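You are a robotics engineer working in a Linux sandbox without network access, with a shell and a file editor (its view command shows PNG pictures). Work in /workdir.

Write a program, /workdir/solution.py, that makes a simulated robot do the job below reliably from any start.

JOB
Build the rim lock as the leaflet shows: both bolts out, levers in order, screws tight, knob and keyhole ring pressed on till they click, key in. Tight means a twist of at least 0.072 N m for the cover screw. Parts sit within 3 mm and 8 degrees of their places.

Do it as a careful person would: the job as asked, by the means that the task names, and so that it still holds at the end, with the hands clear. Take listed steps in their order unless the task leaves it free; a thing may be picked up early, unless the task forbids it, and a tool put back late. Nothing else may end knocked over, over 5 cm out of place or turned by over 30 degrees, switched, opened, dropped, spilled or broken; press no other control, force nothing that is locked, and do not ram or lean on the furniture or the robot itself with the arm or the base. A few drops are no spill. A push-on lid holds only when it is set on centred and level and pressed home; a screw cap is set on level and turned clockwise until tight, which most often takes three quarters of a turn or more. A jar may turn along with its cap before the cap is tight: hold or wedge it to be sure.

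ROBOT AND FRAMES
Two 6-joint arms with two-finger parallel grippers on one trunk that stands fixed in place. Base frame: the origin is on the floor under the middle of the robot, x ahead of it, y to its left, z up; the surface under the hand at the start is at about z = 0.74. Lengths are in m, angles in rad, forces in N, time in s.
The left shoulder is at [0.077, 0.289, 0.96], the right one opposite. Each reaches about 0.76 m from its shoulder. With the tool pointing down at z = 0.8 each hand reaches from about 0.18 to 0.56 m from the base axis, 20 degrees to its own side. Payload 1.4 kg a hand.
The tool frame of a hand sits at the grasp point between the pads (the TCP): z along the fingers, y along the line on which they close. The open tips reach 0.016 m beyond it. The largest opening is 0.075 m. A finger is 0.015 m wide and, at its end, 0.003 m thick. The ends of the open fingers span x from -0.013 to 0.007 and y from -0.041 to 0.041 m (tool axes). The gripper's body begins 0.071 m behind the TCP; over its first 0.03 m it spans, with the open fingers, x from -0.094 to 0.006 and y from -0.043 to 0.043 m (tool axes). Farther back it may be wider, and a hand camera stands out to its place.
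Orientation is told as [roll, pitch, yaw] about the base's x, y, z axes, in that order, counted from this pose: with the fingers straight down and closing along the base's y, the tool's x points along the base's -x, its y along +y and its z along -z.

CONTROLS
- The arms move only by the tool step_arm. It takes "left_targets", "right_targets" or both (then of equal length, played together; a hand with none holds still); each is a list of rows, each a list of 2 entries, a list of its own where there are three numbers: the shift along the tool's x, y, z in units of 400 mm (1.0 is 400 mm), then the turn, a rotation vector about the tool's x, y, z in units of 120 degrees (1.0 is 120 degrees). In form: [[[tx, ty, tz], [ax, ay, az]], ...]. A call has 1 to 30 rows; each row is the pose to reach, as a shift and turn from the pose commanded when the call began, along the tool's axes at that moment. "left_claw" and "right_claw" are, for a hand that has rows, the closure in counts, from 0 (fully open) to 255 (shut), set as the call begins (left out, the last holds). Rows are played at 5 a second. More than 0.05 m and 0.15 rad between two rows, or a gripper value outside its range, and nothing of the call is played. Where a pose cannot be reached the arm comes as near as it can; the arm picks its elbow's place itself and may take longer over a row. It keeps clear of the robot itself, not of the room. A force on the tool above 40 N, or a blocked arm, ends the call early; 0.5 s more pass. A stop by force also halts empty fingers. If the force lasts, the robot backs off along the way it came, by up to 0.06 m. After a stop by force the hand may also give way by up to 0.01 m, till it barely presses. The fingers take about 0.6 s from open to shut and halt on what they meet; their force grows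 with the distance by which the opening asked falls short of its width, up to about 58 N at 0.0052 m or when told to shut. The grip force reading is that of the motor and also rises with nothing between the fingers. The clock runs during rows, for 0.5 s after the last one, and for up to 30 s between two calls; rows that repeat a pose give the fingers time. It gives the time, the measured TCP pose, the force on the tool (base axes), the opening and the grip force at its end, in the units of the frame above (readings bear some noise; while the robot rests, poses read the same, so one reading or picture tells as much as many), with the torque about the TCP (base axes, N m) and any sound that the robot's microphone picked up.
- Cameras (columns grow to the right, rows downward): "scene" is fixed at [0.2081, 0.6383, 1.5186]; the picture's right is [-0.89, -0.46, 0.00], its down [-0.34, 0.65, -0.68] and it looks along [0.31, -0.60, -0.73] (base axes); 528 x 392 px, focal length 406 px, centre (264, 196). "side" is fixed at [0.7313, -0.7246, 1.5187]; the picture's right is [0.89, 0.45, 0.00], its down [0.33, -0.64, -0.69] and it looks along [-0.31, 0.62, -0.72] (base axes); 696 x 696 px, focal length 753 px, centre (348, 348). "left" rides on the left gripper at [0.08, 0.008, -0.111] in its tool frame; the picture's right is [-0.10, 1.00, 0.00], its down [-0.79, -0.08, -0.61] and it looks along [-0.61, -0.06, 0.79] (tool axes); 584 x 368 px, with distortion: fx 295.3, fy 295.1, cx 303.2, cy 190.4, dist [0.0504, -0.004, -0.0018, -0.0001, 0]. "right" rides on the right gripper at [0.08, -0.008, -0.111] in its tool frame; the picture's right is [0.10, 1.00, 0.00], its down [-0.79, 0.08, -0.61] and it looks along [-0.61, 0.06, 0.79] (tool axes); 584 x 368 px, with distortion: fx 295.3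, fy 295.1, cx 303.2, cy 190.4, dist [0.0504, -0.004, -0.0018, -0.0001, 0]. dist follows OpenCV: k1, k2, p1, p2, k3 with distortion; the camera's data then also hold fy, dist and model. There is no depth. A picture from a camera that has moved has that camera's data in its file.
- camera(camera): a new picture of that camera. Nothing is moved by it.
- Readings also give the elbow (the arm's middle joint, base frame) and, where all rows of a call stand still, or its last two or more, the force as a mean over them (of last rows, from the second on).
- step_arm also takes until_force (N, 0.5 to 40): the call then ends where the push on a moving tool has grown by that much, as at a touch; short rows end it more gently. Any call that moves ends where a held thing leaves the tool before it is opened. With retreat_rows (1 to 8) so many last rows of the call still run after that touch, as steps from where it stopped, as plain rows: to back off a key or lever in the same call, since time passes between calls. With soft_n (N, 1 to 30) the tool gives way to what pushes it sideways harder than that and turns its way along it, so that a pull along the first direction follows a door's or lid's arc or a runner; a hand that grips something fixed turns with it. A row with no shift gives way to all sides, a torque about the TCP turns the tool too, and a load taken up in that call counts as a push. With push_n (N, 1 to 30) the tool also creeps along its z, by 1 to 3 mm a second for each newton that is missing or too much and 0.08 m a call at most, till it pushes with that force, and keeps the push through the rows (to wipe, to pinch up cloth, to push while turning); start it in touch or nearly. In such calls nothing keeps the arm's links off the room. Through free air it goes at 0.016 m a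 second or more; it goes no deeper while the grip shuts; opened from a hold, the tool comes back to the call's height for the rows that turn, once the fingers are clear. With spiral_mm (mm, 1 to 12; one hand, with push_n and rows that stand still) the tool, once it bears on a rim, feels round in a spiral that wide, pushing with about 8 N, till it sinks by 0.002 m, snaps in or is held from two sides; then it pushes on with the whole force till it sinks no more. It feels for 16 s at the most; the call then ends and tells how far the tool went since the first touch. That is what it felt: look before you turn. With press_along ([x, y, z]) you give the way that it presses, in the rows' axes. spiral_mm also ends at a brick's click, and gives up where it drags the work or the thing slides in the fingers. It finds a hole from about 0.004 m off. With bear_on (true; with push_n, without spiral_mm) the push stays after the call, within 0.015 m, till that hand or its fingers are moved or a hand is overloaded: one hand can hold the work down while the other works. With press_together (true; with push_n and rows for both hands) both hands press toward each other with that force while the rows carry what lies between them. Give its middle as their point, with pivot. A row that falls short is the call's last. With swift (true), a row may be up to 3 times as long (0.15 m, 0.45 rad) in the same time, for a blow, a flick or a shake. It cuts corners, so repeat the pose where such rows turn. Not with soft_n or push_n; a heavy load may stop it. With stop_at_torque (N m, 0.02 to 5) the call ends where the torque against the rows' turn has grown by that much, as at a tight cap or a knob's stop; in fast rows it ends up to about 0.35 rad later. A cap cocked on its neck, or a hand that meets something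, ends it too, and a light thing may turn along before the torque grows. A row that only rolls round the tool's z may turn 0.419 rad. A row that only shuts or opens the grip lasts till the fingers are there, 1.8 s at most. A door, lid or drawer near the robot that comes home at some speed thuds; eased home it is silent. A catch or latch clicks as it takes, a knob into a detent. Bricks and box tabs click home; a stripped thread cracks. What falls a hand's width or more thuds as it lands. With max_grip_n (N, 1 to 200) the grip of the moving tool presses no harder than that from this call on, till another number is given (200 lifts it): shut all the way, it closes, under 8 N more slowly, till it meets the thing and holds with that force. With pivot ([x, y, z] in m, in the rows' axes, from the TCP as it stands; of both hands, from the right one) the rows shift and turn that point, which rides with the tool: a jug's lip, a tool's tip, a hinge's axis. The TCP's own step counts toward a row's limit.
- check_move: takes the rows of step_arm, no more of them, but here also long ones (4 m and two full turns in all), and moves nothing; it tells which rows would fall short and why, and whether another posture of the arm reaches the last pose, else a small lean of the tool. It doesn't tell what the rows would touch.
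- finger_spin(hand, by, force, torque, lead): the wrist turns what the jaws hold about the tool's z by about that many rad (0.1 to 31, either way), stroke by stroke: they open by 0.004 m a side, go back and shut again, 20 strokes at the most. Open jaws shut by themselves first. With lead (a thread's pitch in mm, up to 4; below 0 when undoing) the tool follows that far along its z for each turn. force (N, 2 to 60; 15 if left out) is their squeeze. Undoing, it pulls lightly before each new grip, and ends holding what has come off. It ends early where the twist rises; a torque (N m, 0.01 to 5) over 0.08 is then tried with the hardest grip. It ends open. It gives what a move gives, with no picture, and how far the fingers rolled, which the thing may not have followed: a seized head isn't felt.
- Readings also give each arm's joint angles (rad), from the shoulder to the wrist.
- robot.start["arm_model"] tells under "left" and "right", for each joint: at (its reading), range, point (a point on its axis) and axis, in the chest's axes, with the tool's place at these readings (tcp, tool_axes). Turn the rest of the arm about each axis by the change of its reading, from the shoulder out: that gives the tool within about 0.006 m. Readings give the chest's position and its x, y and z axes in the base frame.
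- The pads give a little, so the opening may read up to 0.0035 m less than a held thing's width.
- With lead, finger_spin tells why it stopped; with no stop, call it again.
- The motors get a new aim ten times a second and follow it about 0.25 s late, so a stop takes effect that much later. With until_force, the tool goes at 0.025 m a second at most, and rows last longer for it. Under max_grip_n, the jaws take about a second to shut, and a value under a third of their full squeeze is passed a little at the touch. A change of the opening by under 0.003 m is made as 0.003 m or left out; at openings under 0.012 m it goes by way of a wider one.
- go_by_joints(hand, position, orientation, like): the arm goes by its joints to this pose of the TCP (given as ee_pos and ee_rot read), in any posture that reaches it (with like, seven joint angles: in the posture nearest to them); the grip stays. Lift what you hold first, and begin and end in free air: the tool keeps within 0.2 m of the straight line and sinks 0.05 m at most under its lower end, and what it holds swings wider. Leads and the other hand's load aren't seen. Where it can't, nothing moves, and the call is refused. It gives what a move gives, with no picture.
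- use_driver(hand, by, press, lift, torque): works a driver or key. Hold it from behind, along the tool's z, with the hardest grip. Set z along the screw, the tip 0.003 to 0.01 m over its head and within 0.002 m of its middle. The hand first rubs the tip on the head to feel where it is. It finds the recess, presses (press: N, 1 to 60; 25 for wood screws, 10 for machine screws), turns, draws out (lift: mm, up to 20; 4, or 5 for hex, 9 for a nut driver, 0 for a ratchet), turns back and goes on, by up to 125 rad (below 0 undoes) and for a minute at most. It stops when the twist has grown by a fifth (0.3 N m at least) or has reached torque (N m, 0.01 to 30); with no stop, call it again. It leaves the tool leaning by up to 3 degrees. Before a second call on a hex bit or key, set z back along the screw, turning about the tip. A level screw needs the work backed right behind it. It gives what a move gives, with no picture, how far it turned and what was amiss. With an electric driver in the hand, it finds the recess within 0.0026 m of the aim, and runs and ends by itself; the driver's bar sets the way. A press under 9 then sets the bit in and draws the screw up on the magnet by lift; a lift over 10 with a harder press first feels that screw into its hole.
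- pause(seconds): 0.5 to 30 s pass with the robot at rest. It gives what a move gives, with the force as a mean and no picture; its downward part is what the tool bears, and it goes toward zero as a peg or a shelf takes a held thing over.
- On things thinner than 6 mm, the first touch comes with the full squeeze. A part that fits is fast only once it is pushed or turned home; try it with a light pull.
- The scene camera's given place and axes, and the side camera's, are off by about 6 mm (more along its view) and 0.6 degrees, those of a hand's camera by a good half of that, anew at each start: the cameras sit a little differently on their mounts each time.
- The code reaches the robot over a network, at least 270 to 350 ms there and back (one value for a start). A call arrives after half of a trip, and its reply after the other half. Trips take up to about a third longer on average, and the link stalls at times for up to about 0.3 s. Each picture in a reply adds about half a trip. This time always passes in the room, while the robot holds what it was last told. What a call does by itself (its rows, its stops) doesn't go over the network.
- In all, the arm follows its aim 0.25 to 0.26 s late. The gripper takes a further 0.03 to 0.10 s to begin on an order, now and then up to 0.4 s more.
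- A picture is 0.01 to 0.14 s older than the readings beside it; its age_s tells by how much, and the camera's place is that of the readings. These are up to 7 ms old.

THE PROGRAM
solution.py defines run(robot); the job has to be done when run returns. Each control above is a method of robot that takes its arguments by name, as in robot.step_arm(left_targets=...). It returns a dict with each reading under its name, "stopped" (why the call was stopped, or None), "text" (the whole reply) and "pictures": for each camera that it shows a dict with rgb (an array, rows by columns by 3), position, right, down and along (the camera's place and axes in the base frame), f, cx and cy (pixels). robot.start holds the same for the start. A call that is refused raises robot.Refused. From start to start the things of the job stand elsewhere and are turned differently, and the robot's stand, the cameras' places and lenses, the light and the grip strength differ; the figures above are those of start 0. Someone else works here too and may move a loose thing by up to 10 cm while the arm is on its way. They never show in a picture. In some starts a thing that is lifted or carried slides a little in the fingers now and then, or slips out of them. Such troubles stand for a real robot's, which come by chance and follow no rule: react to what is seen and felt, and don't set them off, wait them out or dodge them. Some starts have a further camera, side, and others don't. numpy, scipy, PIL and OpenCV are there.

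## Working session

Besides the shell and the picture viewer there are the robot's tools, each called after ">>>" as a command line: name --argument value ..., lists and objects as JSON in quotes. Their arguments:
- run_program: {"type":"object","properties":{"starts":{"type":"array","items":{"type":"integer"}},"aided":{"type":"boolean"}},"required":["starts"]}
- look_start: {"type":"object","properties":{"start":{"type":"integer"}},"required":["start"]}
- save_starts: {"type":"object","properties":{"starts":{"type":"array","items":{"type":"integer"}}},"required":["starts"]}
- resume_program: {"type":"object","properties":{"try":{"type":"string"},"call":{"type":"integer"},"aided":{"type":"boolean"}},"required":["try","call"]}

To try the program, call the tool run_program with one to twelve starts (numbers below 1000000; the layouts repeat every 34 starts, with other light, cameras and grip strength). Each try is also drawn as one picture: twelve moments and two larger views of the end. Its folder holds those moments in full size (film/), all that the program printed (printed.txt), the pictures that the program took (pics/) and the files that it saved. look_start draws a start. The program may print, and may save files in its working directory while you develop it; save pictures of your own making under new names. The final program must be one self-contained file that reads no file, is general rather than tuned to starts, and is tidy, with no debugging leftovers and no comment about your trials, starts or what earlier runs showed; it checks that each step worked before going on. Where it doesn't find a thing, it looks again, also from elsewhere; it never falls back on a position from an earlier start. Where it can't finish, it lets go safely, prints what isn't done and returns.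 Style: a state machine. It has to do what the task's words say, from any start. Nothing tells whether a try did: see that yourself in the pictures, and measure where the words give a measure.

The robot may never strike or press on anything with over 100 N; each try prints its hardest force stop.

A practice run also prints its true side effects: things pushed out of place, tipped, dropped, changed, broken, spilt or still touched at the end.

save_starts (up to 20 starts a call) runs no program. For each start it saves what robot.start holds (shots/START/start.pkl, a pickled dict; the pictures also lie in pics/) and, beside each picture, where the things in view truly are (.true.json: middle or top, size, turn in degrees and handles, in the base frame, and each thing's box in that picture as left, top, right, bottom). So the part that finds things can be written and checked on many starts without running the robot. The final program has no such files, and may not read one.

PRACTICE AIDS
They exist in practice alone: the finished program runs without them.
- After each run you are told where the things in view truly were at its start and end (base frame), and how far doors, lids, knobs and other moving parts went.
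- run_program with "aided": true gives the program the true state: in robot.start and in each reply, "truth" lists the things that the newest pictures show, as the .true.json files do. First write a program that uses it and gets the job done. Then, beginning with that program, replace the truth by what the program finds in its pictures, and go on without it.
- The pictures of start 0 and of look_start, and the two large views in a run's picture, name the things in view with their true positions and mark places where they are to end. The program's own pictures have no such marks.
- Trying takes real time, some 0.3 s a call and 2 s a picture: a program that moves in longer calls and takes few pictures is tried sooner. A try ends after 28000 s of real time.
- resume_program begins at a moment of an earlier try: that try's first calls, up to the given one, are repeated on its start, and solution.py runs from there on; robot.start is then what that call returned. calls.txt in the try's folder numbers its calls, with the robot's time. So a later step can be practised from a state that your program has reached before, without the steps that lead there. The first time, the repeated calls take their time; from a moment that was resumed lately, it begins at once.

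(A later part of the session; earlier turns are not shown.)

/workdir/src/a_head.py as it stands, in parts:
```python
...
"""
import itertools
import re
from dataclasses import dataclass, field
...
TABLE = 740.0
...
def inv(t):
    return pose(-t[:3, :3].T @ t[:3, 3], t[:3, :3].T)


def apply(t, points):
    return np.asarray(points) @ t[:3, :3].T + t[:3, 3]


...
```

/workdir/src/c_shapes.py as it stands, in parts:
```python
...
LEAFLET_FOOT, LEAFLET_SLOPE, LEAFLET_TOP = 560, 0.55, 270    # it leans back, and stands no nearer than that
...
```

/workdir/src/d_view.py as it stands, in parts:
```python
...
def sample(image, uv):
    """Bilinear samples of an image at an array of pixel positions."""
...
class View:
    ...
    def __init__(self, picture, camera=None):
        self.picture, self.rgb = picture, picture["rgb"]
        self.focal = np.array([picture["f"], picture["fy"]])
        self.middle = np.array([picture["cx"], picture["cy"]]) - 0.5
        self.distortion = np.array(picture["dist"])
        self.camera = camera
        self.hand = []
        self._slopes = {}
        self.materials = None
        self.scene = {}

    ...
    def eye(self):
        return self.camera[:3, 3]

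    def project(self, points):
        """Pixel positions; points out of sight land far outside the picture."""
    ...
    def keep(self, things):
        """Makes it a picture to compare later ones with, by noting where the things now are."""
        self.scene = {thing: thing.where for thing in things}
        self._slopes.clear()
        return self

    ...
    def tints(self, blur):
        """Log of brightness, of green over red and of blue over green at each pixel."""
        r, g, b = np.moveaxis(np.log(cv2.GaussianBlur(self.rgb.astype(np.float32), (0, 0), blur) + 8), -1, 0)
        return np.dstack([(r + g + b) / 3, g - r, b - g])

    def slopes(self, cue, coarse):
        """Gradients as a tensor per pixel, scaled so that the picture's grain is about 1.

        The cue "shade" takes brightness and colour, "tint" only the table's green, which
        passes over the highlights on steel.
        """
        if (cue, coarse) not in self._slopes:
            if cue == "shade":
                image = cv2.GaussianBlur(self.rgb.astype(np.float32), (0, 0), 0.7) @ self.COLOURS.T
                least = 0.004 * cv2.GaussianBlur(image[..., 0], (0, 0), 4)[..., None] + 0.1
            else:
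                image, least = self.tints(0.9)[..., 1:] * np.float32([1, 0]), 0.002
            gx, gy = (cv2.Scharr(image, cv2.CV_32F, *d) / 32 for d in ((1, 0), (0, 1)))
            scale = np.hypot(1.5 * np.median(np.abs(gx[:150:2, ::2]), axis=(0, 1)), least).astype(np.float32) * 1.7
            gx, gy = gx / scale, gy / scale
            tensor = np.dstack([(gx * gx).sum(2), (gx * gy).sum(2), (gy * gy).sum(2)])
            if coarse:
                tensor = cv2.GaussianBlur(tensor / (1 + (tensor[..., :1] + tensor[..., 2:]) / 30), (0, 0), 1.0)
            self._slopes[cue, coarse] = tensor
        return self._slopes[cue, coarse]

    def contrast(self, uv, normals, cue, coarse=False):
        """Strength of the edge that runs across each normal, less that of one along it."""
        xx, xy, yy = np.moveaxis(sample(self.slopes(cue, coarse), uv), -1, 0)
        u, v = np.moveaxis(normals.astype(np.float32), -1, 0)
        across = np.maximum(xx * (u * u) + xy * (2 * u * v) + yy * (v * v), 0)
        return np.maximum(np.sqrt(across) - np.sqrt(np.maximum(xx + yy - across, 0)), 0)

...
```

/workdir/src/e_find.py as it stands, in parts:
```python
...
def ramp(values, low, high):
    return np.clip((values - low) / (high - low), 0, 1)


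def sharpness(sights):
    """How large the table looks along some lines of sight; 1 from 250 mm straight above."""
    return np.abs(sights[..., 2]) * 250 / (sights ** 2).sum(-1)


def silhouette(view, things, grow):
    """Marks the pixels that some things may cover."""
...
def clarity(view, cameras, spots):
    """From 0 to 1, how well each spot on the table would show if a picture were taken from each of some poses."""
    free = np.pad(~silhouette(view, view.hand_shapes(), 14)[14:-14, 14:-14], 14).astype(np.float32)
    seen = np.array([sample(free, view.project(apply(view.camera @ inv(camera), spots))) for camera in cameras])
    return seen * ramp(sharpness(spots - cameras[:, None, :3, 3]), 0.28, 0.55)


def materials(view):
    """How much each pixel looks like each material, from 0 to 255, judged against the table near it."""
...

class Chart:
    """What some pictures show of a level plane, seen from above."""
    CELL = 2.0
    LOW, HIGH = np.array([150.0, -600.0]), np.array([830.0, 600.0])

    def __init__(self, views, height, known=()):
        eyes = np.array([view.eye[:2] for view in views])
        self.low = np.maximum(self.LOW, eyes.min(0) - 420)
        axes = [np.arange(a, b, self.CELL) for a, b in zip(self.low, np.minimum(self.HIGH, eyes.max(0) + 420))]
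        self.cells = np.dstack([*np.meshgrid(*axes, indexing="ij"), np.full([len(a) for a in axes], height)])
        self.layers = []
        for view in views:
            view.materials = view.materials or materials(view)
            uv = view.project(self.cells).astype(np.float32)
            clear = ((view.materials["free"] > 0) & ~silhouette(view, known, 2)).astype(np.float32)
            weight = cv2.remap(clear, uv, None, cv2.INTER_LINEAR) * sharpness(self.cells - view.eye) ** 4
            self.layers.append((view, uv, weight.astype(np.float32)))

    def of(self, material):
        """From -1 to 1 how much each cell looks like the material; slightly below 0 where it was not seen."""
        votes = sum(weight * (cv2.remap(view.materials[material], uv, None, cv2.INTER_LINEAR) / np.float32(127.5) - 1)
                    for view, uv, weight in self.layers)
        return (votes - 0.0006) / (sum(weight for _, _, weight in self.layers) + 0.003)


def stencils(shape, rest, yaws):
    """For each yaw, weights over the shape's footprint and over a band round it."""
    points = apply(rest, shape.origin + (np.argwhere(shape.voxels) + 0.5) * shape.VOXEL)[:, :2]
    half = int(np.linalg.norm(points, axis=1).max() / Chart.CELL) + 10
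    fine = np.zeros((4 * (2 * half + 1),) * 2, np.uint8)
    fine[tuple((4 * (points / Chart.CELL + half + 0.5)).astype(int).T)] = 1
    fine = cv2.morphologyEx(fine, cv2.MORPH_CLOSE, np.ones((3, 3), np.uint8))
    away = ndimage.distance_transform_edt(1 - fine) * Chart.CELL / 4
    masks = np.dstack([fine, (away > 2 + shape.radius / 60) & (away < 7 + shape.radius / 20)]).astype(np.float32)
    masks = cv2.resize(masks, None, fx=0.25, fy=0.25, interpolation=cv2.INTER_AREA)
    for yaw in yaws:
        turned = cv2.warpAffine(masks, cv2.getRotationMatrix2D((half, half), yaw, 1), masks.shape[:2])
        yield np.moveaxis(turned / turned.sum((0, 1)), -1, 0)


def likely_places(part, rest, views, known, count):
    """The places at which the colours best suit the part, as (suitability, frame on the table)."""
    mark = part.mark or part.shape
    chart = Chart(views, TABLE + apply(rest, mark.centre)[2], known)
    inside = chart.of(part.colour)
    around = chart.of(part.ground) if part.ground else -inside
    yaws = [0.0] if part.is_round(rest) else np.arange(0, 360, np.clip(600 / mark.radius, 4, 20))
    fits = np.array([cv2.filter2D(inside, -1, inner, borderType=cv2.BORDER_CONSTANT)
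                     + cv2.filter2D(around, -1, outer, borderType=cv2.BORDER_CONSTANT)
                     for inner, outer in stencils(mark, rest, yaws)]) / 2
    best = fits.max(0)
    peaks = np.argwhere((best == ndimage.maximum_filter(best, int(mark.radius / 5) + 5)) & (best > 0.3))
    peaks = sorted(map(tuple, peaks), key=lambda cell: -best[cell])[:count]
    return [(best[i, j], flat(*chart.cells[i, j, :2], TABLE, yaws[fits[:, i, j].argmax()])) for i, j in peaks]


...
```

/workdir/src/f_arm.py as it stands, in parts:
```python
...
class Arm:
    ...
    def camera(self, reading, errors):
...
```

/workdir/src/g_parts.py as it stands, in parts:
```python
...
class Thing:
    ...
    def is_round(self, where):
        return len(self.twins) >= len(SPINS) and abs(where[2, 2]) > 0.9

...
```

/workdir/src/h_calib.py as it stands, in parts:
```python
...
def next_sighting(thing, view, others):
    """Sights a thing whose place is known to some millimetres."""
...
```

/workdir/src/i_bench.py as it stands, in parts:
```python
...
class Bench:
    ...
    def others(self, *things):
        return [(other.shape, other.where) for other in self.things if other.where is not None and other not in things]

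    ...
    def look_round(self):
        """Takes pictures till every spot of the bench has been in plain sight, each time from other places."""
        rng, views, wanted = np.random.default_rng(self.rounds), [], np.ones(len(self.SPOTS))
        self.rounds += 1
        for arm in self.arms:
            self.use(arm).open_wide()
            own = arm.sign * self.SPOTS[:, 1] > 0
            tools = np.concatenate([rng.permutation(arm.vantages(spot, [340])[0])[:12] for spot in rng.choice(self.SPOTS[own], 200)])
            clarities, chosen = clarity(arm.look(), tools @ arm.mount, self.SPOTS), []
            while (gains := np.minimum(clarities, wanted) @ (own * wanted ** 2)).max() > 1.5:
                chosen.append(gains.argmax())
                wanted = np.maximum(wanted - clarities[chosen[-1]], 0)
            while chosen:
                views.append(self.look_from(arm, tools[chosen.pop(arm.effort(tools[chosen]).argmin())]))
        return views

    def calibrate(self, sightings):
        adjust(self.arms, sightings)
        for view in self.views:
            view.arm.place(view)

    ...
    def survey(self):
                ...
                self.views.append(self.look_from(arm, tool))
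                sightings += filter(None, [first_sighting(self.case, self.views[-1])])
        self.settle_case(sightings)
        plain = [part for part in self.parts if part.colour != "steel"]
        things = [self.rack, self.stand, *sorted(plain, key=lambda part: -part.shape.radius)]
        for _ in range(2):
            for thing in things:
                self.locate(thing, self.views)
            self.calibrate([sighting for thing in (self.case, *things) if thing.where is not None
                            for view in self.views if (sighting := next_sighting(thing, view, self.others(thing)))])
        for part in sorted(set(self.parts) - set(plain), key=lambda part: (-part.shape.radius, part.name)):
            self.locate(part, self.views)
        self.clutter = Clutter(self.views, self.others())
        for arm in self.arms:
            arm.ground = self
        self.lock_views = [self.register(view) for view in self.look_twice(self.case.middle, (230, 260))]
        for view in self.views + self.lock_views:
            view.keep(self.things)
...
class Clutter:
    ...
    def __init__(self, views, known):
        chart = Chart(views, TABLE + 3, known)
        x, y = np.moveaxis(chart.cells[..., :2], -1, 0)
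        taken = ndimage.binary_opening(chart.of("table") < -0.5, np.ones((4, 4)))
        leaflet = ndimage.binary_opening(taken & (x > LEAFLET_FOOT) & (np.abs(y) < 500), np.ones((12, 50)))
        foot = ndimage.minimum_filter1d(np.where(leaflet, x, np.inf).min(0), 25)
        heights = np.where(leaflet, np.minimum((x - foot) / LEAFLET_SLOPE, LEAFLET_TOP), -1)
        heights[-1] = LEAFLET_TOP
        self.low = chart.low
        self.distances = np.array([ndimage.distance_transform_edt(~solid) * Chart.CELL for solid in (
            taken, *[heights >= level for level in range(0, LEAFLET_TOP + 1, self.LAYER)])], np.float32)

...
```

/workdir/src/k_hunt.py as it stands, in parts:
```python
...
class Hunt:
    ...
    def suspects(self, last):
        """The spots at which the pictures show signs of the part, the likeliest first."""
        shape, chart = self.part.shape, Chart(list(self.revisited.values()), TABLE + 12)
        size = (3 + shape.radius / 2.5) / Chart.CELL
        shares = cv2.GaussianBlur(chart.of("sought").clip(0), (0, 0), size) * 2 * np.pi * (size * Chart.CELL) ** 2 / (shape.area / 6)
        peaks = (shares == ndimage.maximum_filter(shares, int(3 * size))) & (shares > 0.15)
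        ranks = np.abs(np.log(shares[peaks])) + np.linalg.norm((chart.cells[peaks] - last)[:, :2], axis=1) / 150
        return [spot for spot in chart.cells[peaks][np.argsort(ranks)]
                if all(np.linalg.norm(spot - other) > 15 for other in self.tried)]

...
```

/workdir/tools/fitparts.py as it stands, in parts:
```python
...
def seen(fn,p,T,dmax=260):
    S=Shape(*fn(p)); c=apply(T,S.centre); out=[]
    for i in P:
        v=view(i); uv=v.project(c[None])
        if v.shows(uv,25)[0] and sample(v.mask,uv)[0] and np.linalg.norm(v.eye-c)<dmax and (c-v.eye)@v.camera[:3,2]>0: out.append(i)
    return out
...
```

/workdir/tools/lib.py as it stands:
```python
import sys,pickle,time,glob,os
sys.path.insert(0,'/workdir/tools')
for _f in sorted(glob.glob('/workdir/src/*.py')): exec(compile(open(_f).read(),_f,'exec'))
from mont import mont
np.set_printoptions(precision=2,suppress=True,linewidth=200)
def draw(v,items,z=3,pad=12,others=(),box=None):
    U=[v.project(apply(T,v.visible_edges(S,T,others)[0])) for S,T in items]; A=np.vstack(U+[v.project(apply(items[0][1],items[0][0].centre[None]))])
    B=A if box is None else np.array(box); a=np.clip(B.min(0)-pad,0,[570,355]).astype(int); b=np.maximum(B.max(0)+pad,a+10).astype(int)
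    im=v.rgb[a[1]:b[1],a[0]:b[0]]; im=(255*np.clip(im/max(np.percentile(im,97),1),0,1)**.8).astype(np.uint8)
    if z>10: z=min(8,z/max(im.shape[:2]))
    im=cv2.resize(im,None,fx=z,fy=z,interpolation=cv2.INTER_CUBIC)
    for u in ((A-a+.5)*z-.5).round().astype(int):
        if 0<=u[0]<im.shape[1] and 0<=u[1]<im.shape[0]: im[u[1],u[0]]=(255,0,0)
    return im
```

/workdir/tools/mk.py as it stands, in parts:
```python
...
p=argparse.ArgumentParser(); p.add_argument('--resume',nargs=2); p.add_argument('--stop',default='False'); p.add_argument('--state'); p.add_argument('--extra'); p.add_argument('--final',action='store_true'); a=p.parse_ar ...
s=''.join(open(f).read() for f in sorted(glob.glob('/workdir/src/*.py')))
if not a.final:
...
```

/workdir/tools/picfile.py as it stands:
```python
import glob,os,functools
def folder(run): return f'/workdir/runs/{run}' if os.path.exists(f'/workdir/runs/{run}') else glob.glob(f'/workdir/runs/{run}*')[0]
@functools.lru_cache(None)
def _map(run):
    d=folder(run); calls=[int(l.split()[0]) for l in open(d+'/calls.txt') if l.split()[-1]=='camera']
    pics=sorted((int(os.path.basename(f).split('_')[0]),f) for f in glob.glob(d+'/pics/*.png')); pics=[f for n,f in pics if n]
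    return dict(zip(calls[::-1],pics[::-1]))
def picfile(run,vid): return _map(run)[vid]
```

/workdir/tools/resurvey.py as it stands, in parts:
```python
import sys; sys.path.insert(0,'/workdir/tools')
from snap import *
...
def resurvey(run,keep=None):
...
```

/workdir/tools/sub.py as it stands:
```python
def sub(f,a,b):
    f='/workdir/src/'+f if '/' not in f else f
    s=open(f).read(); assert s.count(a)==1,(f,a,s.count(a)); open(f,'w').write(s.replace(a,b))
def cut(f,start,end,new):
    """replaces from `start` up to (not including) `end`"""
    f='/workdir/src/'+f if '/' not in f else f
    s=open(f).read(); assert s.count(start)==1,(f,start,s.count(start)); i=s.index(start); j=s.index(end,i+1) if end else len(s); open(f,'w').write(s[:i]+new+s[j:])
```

```bash
cd /workdir && export OMP_NUM_THREADS=1 && cat > /tmp/prof.py <<'EOF'
import sys; sys.path.insert(0,'/workdir/tools')
from resurvey import *
import cProfile,pstats,resource
cv2.setNumThreads(1)
pr=cProfile.Profile(); pr.enable(); B=resurvey(sys.argv[1]); pr.disable()
print('maxrss',resource.getrusage(resource.RUSAGE_SELF).ru_maxrss/1024,'cpu',time.process_time())
import io; s=io.StringIO(); pstats.Stats(pr,stream=s).sort_stats('cumtime').print_stats(42)
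for l in s.getvalue().split('\n')[6:]: print(l[:130].replace('/workdir/src/',''))
for t in B.things: print(t.name,t.where is not None and np.round(t.middle,1),end='; ')
EOF
timeout 550 python3 /tmp/prof.py 036_start102
```

```text
maxrss 646.43359375 cpu 117.167013548
        1    0.000    0.000  116.026  116.026 /workdir/tools/resurvey.py:11(resurvey)
        1    0.005    0.005  115.269  115.269 i_bench.py:98(survey)
       64    0.339    0.005   56.610    0.885 e_find.py:97(likely_places)
       33    0.001    0.000   47.318    1.434 i_bench.py:133(locate)
       32    0.060    0.002   47.316    1.479 e_find.py:136(search)
       31    0.009    0.000   33.791    1.090 h_calib.py:20(first_sighting)
     5376   27.279    0.005   27.279    0.005 {filter2D}
      447    3.762    0.008   22.515    0.050 d_wfit.py:29(search)
    14521    6.425    0.000   17.859    0.001 d_view.py:84(contrast)
       65    1.507    0.023   17.717    0.273 e_find.py:62(__init__)
        4    0.000    0.000   16.708    4.177 /workdir/tools/resurvey.py:22(calibrate)
        4    0.000    0.000   16.708    4.177 i_bench.py:85(calibrate)
        4    0.179    0.045   16.659    4.165 h_calib.py:48(adjust)
    33350    0.084    0.000   16.396    0.000 h_calib.py:15(miss)
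       20    0.000    0.000   15.661    0.783 i_bench.py:108(<genexpr>)
    33513    0.570    0.000   13.677    0.000 f_arm.py:95(camera)
      125    0.004    0.000   13.562    0.108 e_find.py:121(fit_lying)
    91031   11.091    0.000   12.385    0.000 d_view.py:31(project)
      930    0.010    0.000   11.588    0.012 h_calib.py:38(next_sighting)
      465    0.160    0.000   11.522    0.025 d_wfit.py:43(refine)
    21404   10.544    0.000   10.544    0.000 {remap}
    18529    0.907    0.000    9.352    0.001 d_view.py:3(sample)
     2752    1.838    0.001    9.244    0.003 e_find.py:82(stencils)
   782032    8.977    0.000    8.977    0.000 {method 'reduce' of 'numpy.ufunc' objects}
     5714    0.540    0.000    8.091    0.001 d_view.py:94(sees)
     4526    0.008    0.000    7.666    0.002 d_wfit.py:22(_edges)
     2738    0.085    0.000    7.657    0.003 d_view.py:102(visible_edges)
    89828    2.673    0.000    5.903    0.000 b_shape.py:224(hides)
    67028    1.182    0.000    5.435    0.000 e_kin.py:35(frames)
     4336    0.137    0.000    5.351    0.001 {built-in method builtins.sum}
     4098    1.279    0.000    4.907    0.001 d_view.py:116(edge_offsets)
    58496    0.043    0.000    4.827    0.000 {method 'sum' of 'numpy.ndarray' objects}
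   436177    1.891    0.000    3.862    0.000 e_kin.py:4(spun)
     1074    0.601    0.001    3.736    0.003 e_find.py:9(sharpness)
    16392    0.638    0.000    3.395    0.000 d_view.py:121(<genexpr>)
   338768    2.939    0.000    2.996    0.000 a_head.py:58(apply)
    33513    0.023    0.000    2.742    0.000 e_kin.py:42(tool)



case [ 465.1 -155.1  757.6]; lever rack [440.5  38.2 747. ]; spindle stand [662.7 186.  748.9]; deadbolt [ 623.9 -121.7  749.3]; red lever [498.3  36.  755.6]; yellow lever [324.7  43.9 755.6]; green lever [556.2  33.4 755.5]; blue lever [440.3  38.6 755.4]; white lever [382.7  41.2 755.5]; latch [ 292.1 -221.9  748.1]; follower [ 329.2 -431.3  749.1]; spring [ 376.9 -348.1  745.8]; cover [ 508.6 -396.8  760.9]; first screw [285.8 322.7 745.6]; second screw [ 345.9 -138.7  745. ]; spindle [668.7 166.7 771. ]; rose [631.4 352.2 743.8]; keyhole ring [ 321.7 -362.3  744.3]; knob [522.4 350.4 764.2]; key [510.4 255.7 744.3]; 
```

```bash
cd /workdir && export OMP_NUM_THREADS=1 && cat tools/sub.py && cat > /tmp/e.py <<'EOF'
import sys; sys.path.insert(0,'/workdir/tools')
from sub import *
sub('src/a_head.py','import itertools\n','import functools\nimport itertools\n')
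cut('src/d_view.py','    def slopes(self, cue, coarse):','    def contrast(self','''    @functools.lru_cache(maxsize=12)
    def slopes(self, cue, coarse):
        """Gradients as a tensor per pixel, scaled so that the picture's grain is about 1.

        The cue "shade" takes brightness and colour, "tint" only the table's green, which
        passes over the highlights on steel.
        """
        if coarse:
            tensor = self.slopes(cue, False)
            return cv2.GaussianBlur(tensor / (1 + (tensor[..., :1] + tensor[..., 2:]) / 30), (0, 0), 1.0)
        if cue == "shade":
            image = cv2.GaussianBlur(self.rgb.astype(np.float32), (0, 0), 0.7) @ self.COLOURS.T
            least = 0.004 * cv2.GaussianBlur(image[..., 0], (0, 0), 4)[..., None] + 0.1
        else:
            image, least = self.tints(0.9)[..., 1:] * np.float32([1, 0]), 0.002
        gx, gy = (cv2.Scharr(image, cv2.CV_32F, *d) / 32 for d in ((1, 0), (0, 1)))
        scale = np.hypot(1.5 * np.median(np.abs(gx[:150:2, ::2]), axis=(0, 1)), least).astype(np.float32) * 1.7
        gx, gy = gx / scale, gy / scale
        return np.dstack([np.einsum("ijk,ijk->ij", a, b) for a, b in ((gx, gx), (gx, gy), (gy, gy))])

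''')
sub('src/d_view.py','        self._slopes = {}\n','')
sub('src/d_view.py','        self._slopes.clear()\n','')
sub('src/e_find.py','''    seen = np.array([sample(free, view.project(apply(view.camera @ inv(camera), spots))) for camera in cameras])
    return seen * ramp(sharpness(spots - cameras[:, None, :3, 3]), 0.28, 0.55)
''','''    return np.array([sample(free, view.project(apply(view.camera @ inv(camera), spots)))
                     * ramp(sharpness(spots - camera[:3, 3]), 0.28, 0.55).astype(np.float32) for camera in cameras])
''')
cut('src/e_find.py','class Chart:','def stencils(','''class Chart:
    """What some pictures show of a level plane, seen from above.

    For each material named, `looks` tells from -1 to 1 how much each cell looks like it; slightly below 0 where it was not seen.
    """
    CELL = 2.0
    LOW, HIGH = np.array([150.0, -600.0]), np.array([830.0, 600.0])

    def __init__(self, views, height, known, *names):
        eyes = np.array([view.eye[:2] for view in views])
        self.low = np.maximum(self.LOW, eyes.min(0) - 420)
        axes = [np.arange(a, b, self.CELL) for a, b in zip(self.low, np.minimum(self.HIGH, eyes.max(0) + 420))]
        self.cells = np.dstack([*np.meshgrid(*axes, indexing="ij"), np.full([len(a) for a in axes], height)])
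        votes, weights = -0.0006, 0.003
        for view in views:
            view.materials = view.materials or materials(view)
            uv = view.project(self.cells).astype(np.float32)
            clear = ((view.materials["free"] > 0) & ~silhouette(view, known, 2)).astype(np.float32)
            weight = cv2.remap(clear, uv, None, cv2.INTER_LINEAR) * sharpness(self.cells - view.eye).astype(np.float32) ** 4
            shares = np.array([cv2.remap(view.materials[name], uv, None, cv2.INTER_LINEAR) for name in names])
            votes, weights = votes + weight * (shares / np.float32(127.5) - 1), weights + weight
        self.looks = votes / weights


''')
cut('src/e_find.py','    chart = Chart(views, TABLE + apply(rest, mark.centre)[2], known)','    peaks = np.argwhere(','''    chart = Chart(views, TABLE + apply(rest, mark.centre)[2], known, part.colour, part.ground or part.colour)
    inside, around = chart.looks[0], chart.looks[1] * (1 if part.ground else -1)
    yaws = [0.0] if part.is_round(rest) else np.arange(0, 360, np.clip(600 / mark.radius, 4, 20))
    best, headings = np.full_like(inside, -1), np.zeros_like(inside)
    for yaw, (inner, outer) in zip(yaws, stencils(mark, rest, yaws)):
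        fit = (cv2.filter2D(inside, -1, inner, borderType=cv2.BORDER_CONSTANT)
               + cv2.filter2D(around, -1, outer, borderType=cv2.BORDER_CONSTANT)) / 2
        headings[fit > best], best = yaw, np.maximum(best, fit)
''')
sub('src/e_find.py','yaws[fits[:, i, j].argmax()]','float(headings[i, j])')
sub('src/i_bench.py','Chart(views, TABLE + 3, known)','Chart(views, TABLE + 3, known, "table")')
sub('src/i_bench.py','chart.of("table")','chart.looks[0]')
sub('src/i_bench.py','''np.array([ndimage.distance_transform_edt(~solid) * Chart.CELL for solid in (
            taken, *[heights >= level for level in range(0, LEAFLET_TOP + 1, self.LAYER)])], np.float32)''','''np.array([ndimage.distance_transform_edt(~solid).astype(np.float16) * Chart.CELL for solid in (
            taken, *[heights >= level for level in range(0, LEAFLET_TOP + 1, self.LAYER)])])''')
sub('src/i_bench.py','''            while (gains := np.minimum(clarities, wanted) @ (own * wanted ** 2)).max() > 1.5:''','''            while (gains := np.minimum(clarities, wanted) @ (own * wanted ** 2)).max() > 1.5:''')
sub('src/i_bench.py','np.ones(len(self.SPOTS))','np.ones(len(self.SPOTS), np.float32)')
sub('src/k_hunt.py','Chart(list(self.revisited.values()), TABLE + 12)','Chart(self.revisited.values(), TABLE + 12, [], "sought")')
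sub('src/k_hunt.py','chart.of("sought")','chart.looks[0]')
sub('src/i_bench.py','''            self.calibrate([sighting for thing in (self.case, *things) if thing.where is not None
                            for view in self.views if (sighting := next_sighting(thing, view, self.others(thing)))])''','''            self.calibrate([sighting for view in self.views for thing in (self.case, *things)
                            if thing.where is not None and (sighting := next_sighting(thing, view, self.others(thing)))])''')
EOF
python3 /tmp/e.py && sed -i 's/print_stats(42)/print_stats(14)/' /tmp/prof.py && timeout 550 python3 /tmp/prof.py 036_start102; grep -n "\.of(" src/*.py tools/*.py | head
```

```text
def sub(f,a,b):
    f='/workdir/src/'+f if '/' not in f else f
    s=open(f).read(); assert s.count(a)==1,(f,a,s.count(a)); open(f,'w').write(s.replace(a,b))
def cut(f,start,end,new):
    """replaces from `start` up to (not including) `end`"""
    f='/workdir/src/'+f if '/' not in f else f
    s=open(f).read(); assert s.count(start)==1,(f,start,s.count(start)); i=s.index(start); j=s.index(end,i+1) if end else len(s); open(f,'w').write(s[:i]+new+s[j:])
maxrss 555.52734375 cpu 111.989265065
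        1    0.000    0.000  110.704  110.704 /workdir/tools/resurvey.py:11(resurvey)
        1    0.004    0.004  110.072  110.072 i_bench.py:98(survey)
       64    0.607    0.009   54.207    0.847 e_find.py:96(likely_places)
       33    0.001    0.000   44.763    1.356 i_bench.py:133(locate)
       32    0.004    0.000   44.761    1.399 e_find.py:135(search)
       31    0.002    0.000   32.212    1.039 h_calib.py:20(first_sighting)
     5376   26.295    0.005   26.295    0.005 {filter2D}
      446    3.304    0.007   22.203    0.050 d_wfit.py:29(search)
       65    1.610    0.025   18.840    0.290 e_find.py:65(__init__)
    14373    5.915    0.000   17.232    0.001 d_view.py:81(contrast)
        4    0.000    0.000   15.744    3.936 /workdir/tools/resurvey.py:22(calibrate)
        4    0.000    0.000   15.744    3.936 i_bench.py:85(calibrate)
        4    0.167    0.042   15.696    3.924 h_calib.py:48(adjust)
    33235    0.080    0.000   15.450    0.000 h_calib.py:15(miss)



case [ 465.1 -155.3  757.6]; lever rack [440.6  38.  747. ]; spindle stand [662.8 185.8 748.9]; deadbolt [ 623.9 -122.   749.3]; red lever [498.4  35.8 755.6]; yellow lever [324.7  43.8 755.6]; green lever [556.2  33.2 755.5]; blue lever [440.4  38.5 755.4]; white lever [382.8  41.1 755.5]; latch [ 292.  -222.   748.1]; follower [ 329.1 -431.5  749.1]; spring [ 376.7 -348.7  745.4]; cover [ 508.4 -397.1  760.9]; first screw [286.  322.6 745.6]; second screw [ 345.9 -138.8  745. ]; spindle [668.9 166.4 771. ]; rose [631.6 351.9 743.8]; keyhole ring [ 321.5 -362.4  744.3]; knob [522.6 350.2 764.2]; key [510.5 255.5 744.3]; 
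```

```bash
cd /workdir && export OMP_NUM_THREADS=1 && cat > /tmp/e.py <<'EOF'
import sys; sys.path.insert(0,'/workdir/tools')
from sub import *
sub('src/e_find.py','''    points = apply(rest, shape.origin + (np.argwhere(shape.voxels) + 0.5) * shape.VOXEL)[:, :2]
''','''    stride = 2 if shape.radius > 50 else 1
    voxels = stride * np.argwhere(shape.voxels[::stride, ::stride, ::stride])
    points = apply(rest, shape.origin + (voxels + 0.5) * shape.VOXEL)[:, :2]
''')
EOF
python3 /tmp/e.py; timeout 550 python3 /tmp/prof.py 036_start102 | cut -c1-300
```

```text
libs (78, 78)
import (136, 211)
vantages (151, 221)
search (182, 241)
search (196, 257)
materials (268, 268)
likely_places (290, 290)
search (304, 304)
search (321, 321)
search (335, 335)
search (345, 345)
search (356, 356)
(352, 356) 95.265148316
deadbolt (352, 356) 0.0; red lever (352, 356) 0.1; yellow lever (352, 356) 0.1; green lever (352, 356) 0.1; blue lever (352, 356) 0.1; white lever (352, 356) 0.1; latch (352, 356) 0.1; follower (352, 356) 0.2; spring (352, 356) 0.3; cover (352, 356) 0.1; first screw (352, 356) 0.3; second screw (352
```

```bash
cd /workdir && export OMP_NUM_THREADS=1 && awk '$1>=1345 && $1<=1408' runs/036_start102/log.txt | cut -c1-130 | awk '{$2="";print}' | sed 's/  */ /g' | grep -v "travel\|opening"; rm -f /tmp/a.png; python3 tools/ev.py 036_start102 1375:SPINDLE 1375:all 1404:SPINDLE 1436:SPINDLE size=500 cols=2
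```

```text
1346 track v[1346] COVER score 0.68 moved [1.5 0.2 -0.3][0.0 0.2 -0.3]
1346 track v[1343, 1346] SCREW score 0.70 moved [-0.8 0.3 0.3][-0.1 0.2 -0.0]
1346 CONVINCING second screw score 0.70 agreement 0.65
1346 == accept second screw (real 10010 s, cpu 310 s)
1346 == next_part second screw (real 10010 s, cpu 310 s)
1346 == examine spindle (real 10010 s, cpu 310 s)
1346 == choose spindle (real 10010 s, cpu 310 s)
1346 plan left cost 3.3 width 7.7 at [669.9 165.9 771.0] tilt 45° direct
1346 == pick spindle (real 10010 s, cpu 310 s)
1352 track v[1352] SPINDLE score 0.51 moved [2.6 -3.3 1.8][-0.2 0.1 -0.6]
1354 settled in 1 [0.3 1.3 3.2][0.3 -0.0 -0.0]
1356 track v[1356] SPINDLE score 0.42 moved [1.8 -0.2 0.6][-0.0 0.0 -0.3]
1360 settled in 4 [1.2 -1.4 2.0][0.1 -0.2 -0.3]
1361 landed in 5 [0.9 -0.5 0.5][0.1 -0.1 0.1]
1365 track v[1365] SPINDLE score 0.43 moved [-0.9 0.0 0.6][0.6 1.3 0.0]
1368 track v[1368] SPINDLE score 0.49 moved [-1.5 0.5 0.7][1.1 2.1 0.3]
1368 == fit spindle (real 10058 s, cpu 311 s)
1371 track v[1371] SPINDLE score 0.52 moved [-0.4 0.3 0.2][0.4 0.1 -0.2]
1371 track v[1371] COVER score 0.60 moved [1.7 0.7 -0.5][0.1 0.1 0.0]
1373 settled in 2 [0.3 -0.4 0.9][-0.1 -0.2 -0.1]
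1375 track v[1375] SPINDLE score 0.51 moved [-0.3 0.2 0.2][0.3 0.2 0.2]
1375 track v[1375] COVER score 0.69 moved [0.4 -0.6 -0.5][0.0 0.1 -0.4]
1378 sink from [1.7 0.8 36.1] to [2.4 -0.4 32.9] in 2 False
1379 hop [-2.4 0.4 0.0] went [-1.6 -0.0 0.2] at [0.7 -0.4 33.1]
1380 hop [-1.0 0.7 0.0] went [-0.1 -0.2 -0.4] at [0.8 -0.9 32.7]
1381 hop [-1.1 1.2 0.0] went [-1.3 1.0 1.0] at [-0.5 0.1 33.7]
1382 hop [0.8 0.6 0.0] went [0.2 -0.3 0.6] at [-0.2 -0.3 34.4]
1383 hop [0.4 1.3 0.0] went [-1.5 1.6 -1.0] at [-1.9 1.6 33.4]
1384 hop [2.2 -0.6 0.0] went [2.1 -0.0 0.2] at [0.1 1.7 33.5]
1385 hop [0.4 -1.0 0.0] went [0.7 -0.9 -0.4] at [0.9 0.7 33.1]
1386 hop [-1.7 -1.7 0.0] went [0.8 -0.3 0.1] at [1.9 0.2 33.2]
1387 hop [-2.3 -1.1 0.0] went [-2.1 -1.8 0.2] at [-0.2 -1.6 33.4]
1388 hop [-1.0 1.1 0.0] went [-1.2 0.9 -0.1] at [-1.4 -0.7 33.3]
1389 hop [0.9 1.7 0.0] went [-0.3 -0.2 0.0] at [-1.7 -1.1 33.3]
1390 hop [1.2 2.1 0.0] went [0.3 3.0 -0.0] at [-1.6 2.2 33.3]
1391 hop [1.1 -1.4 0.0] went [0.6 -0.5 -0.1] at [-1.1 1.9 33.1]
1392 hop [0.9 -1.1 0.0] went [1.4 -1.4 0.8] at [0.3 0.4 33.9]
1393 hop [-1.6 0.1 0.0] went [-0.4 0.4 -0.7] at [0.1 0.6 33.2]
1394 hop [-1.4 -0.1 0.0] went [0.4 -0.3 -0.3] at [0.7 0.1 33.0]
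1395 hop [-2.0 0.4 0.0] went [-3.2 0.3 -0.1] at [-2.6 0.6 32.9]
1396 hop [1.4 -0.1 0.0] went [-0.4 -0.1 0.4] at [-3.2 0.7 33.2]
1397 hop [1.9 -0.2 0.0] went [1.7 -0.4 -0.2] at [-1.4 0.3 33.0]
1398 hop [1.9 -1.6 0.0] went [1.6 -1.3 0.5] at [0.2 -1.0 33.5]
1398 FEEL spindle False calls 22 [0.2 -1.0 33.5][-0.7 -0.5 0.9]
1401 track v[1401] SPINDLE score 0.54 moved [-1.3 1.3 0.4][2.1 1.8 -0.2]
1401 track v[1401] COVER score 0.61 moved [0.3 -0.3 -0.4][0.2 0.1 -0.2]
1402 settled in 1 [2.2 -0.5 -1.6][0.2 -0.2 0.0]
1404 track v[1404] SPINDLE score 0.51 moved [0.1 -0.1 0.1][-0.4 -0.3 -0.1]
1404 track v[1404] COVER score 0.67 moved [0.7 -0.5 -0.2][0.0 0.1 -0.3]
1406 sink from [0.7 0.0 39.9] to [1.4 -0.8 39.0] in 1 False
1407 hop [-1.4 0.8 0.0] went [-1.8 1.3 -0.5] at [-0.5 0.5 38.5]
1408 hop [0.7 -0.8 0.0] went [0.7 -1.1 1.6] at [0.4 -0.7 40.1]
```

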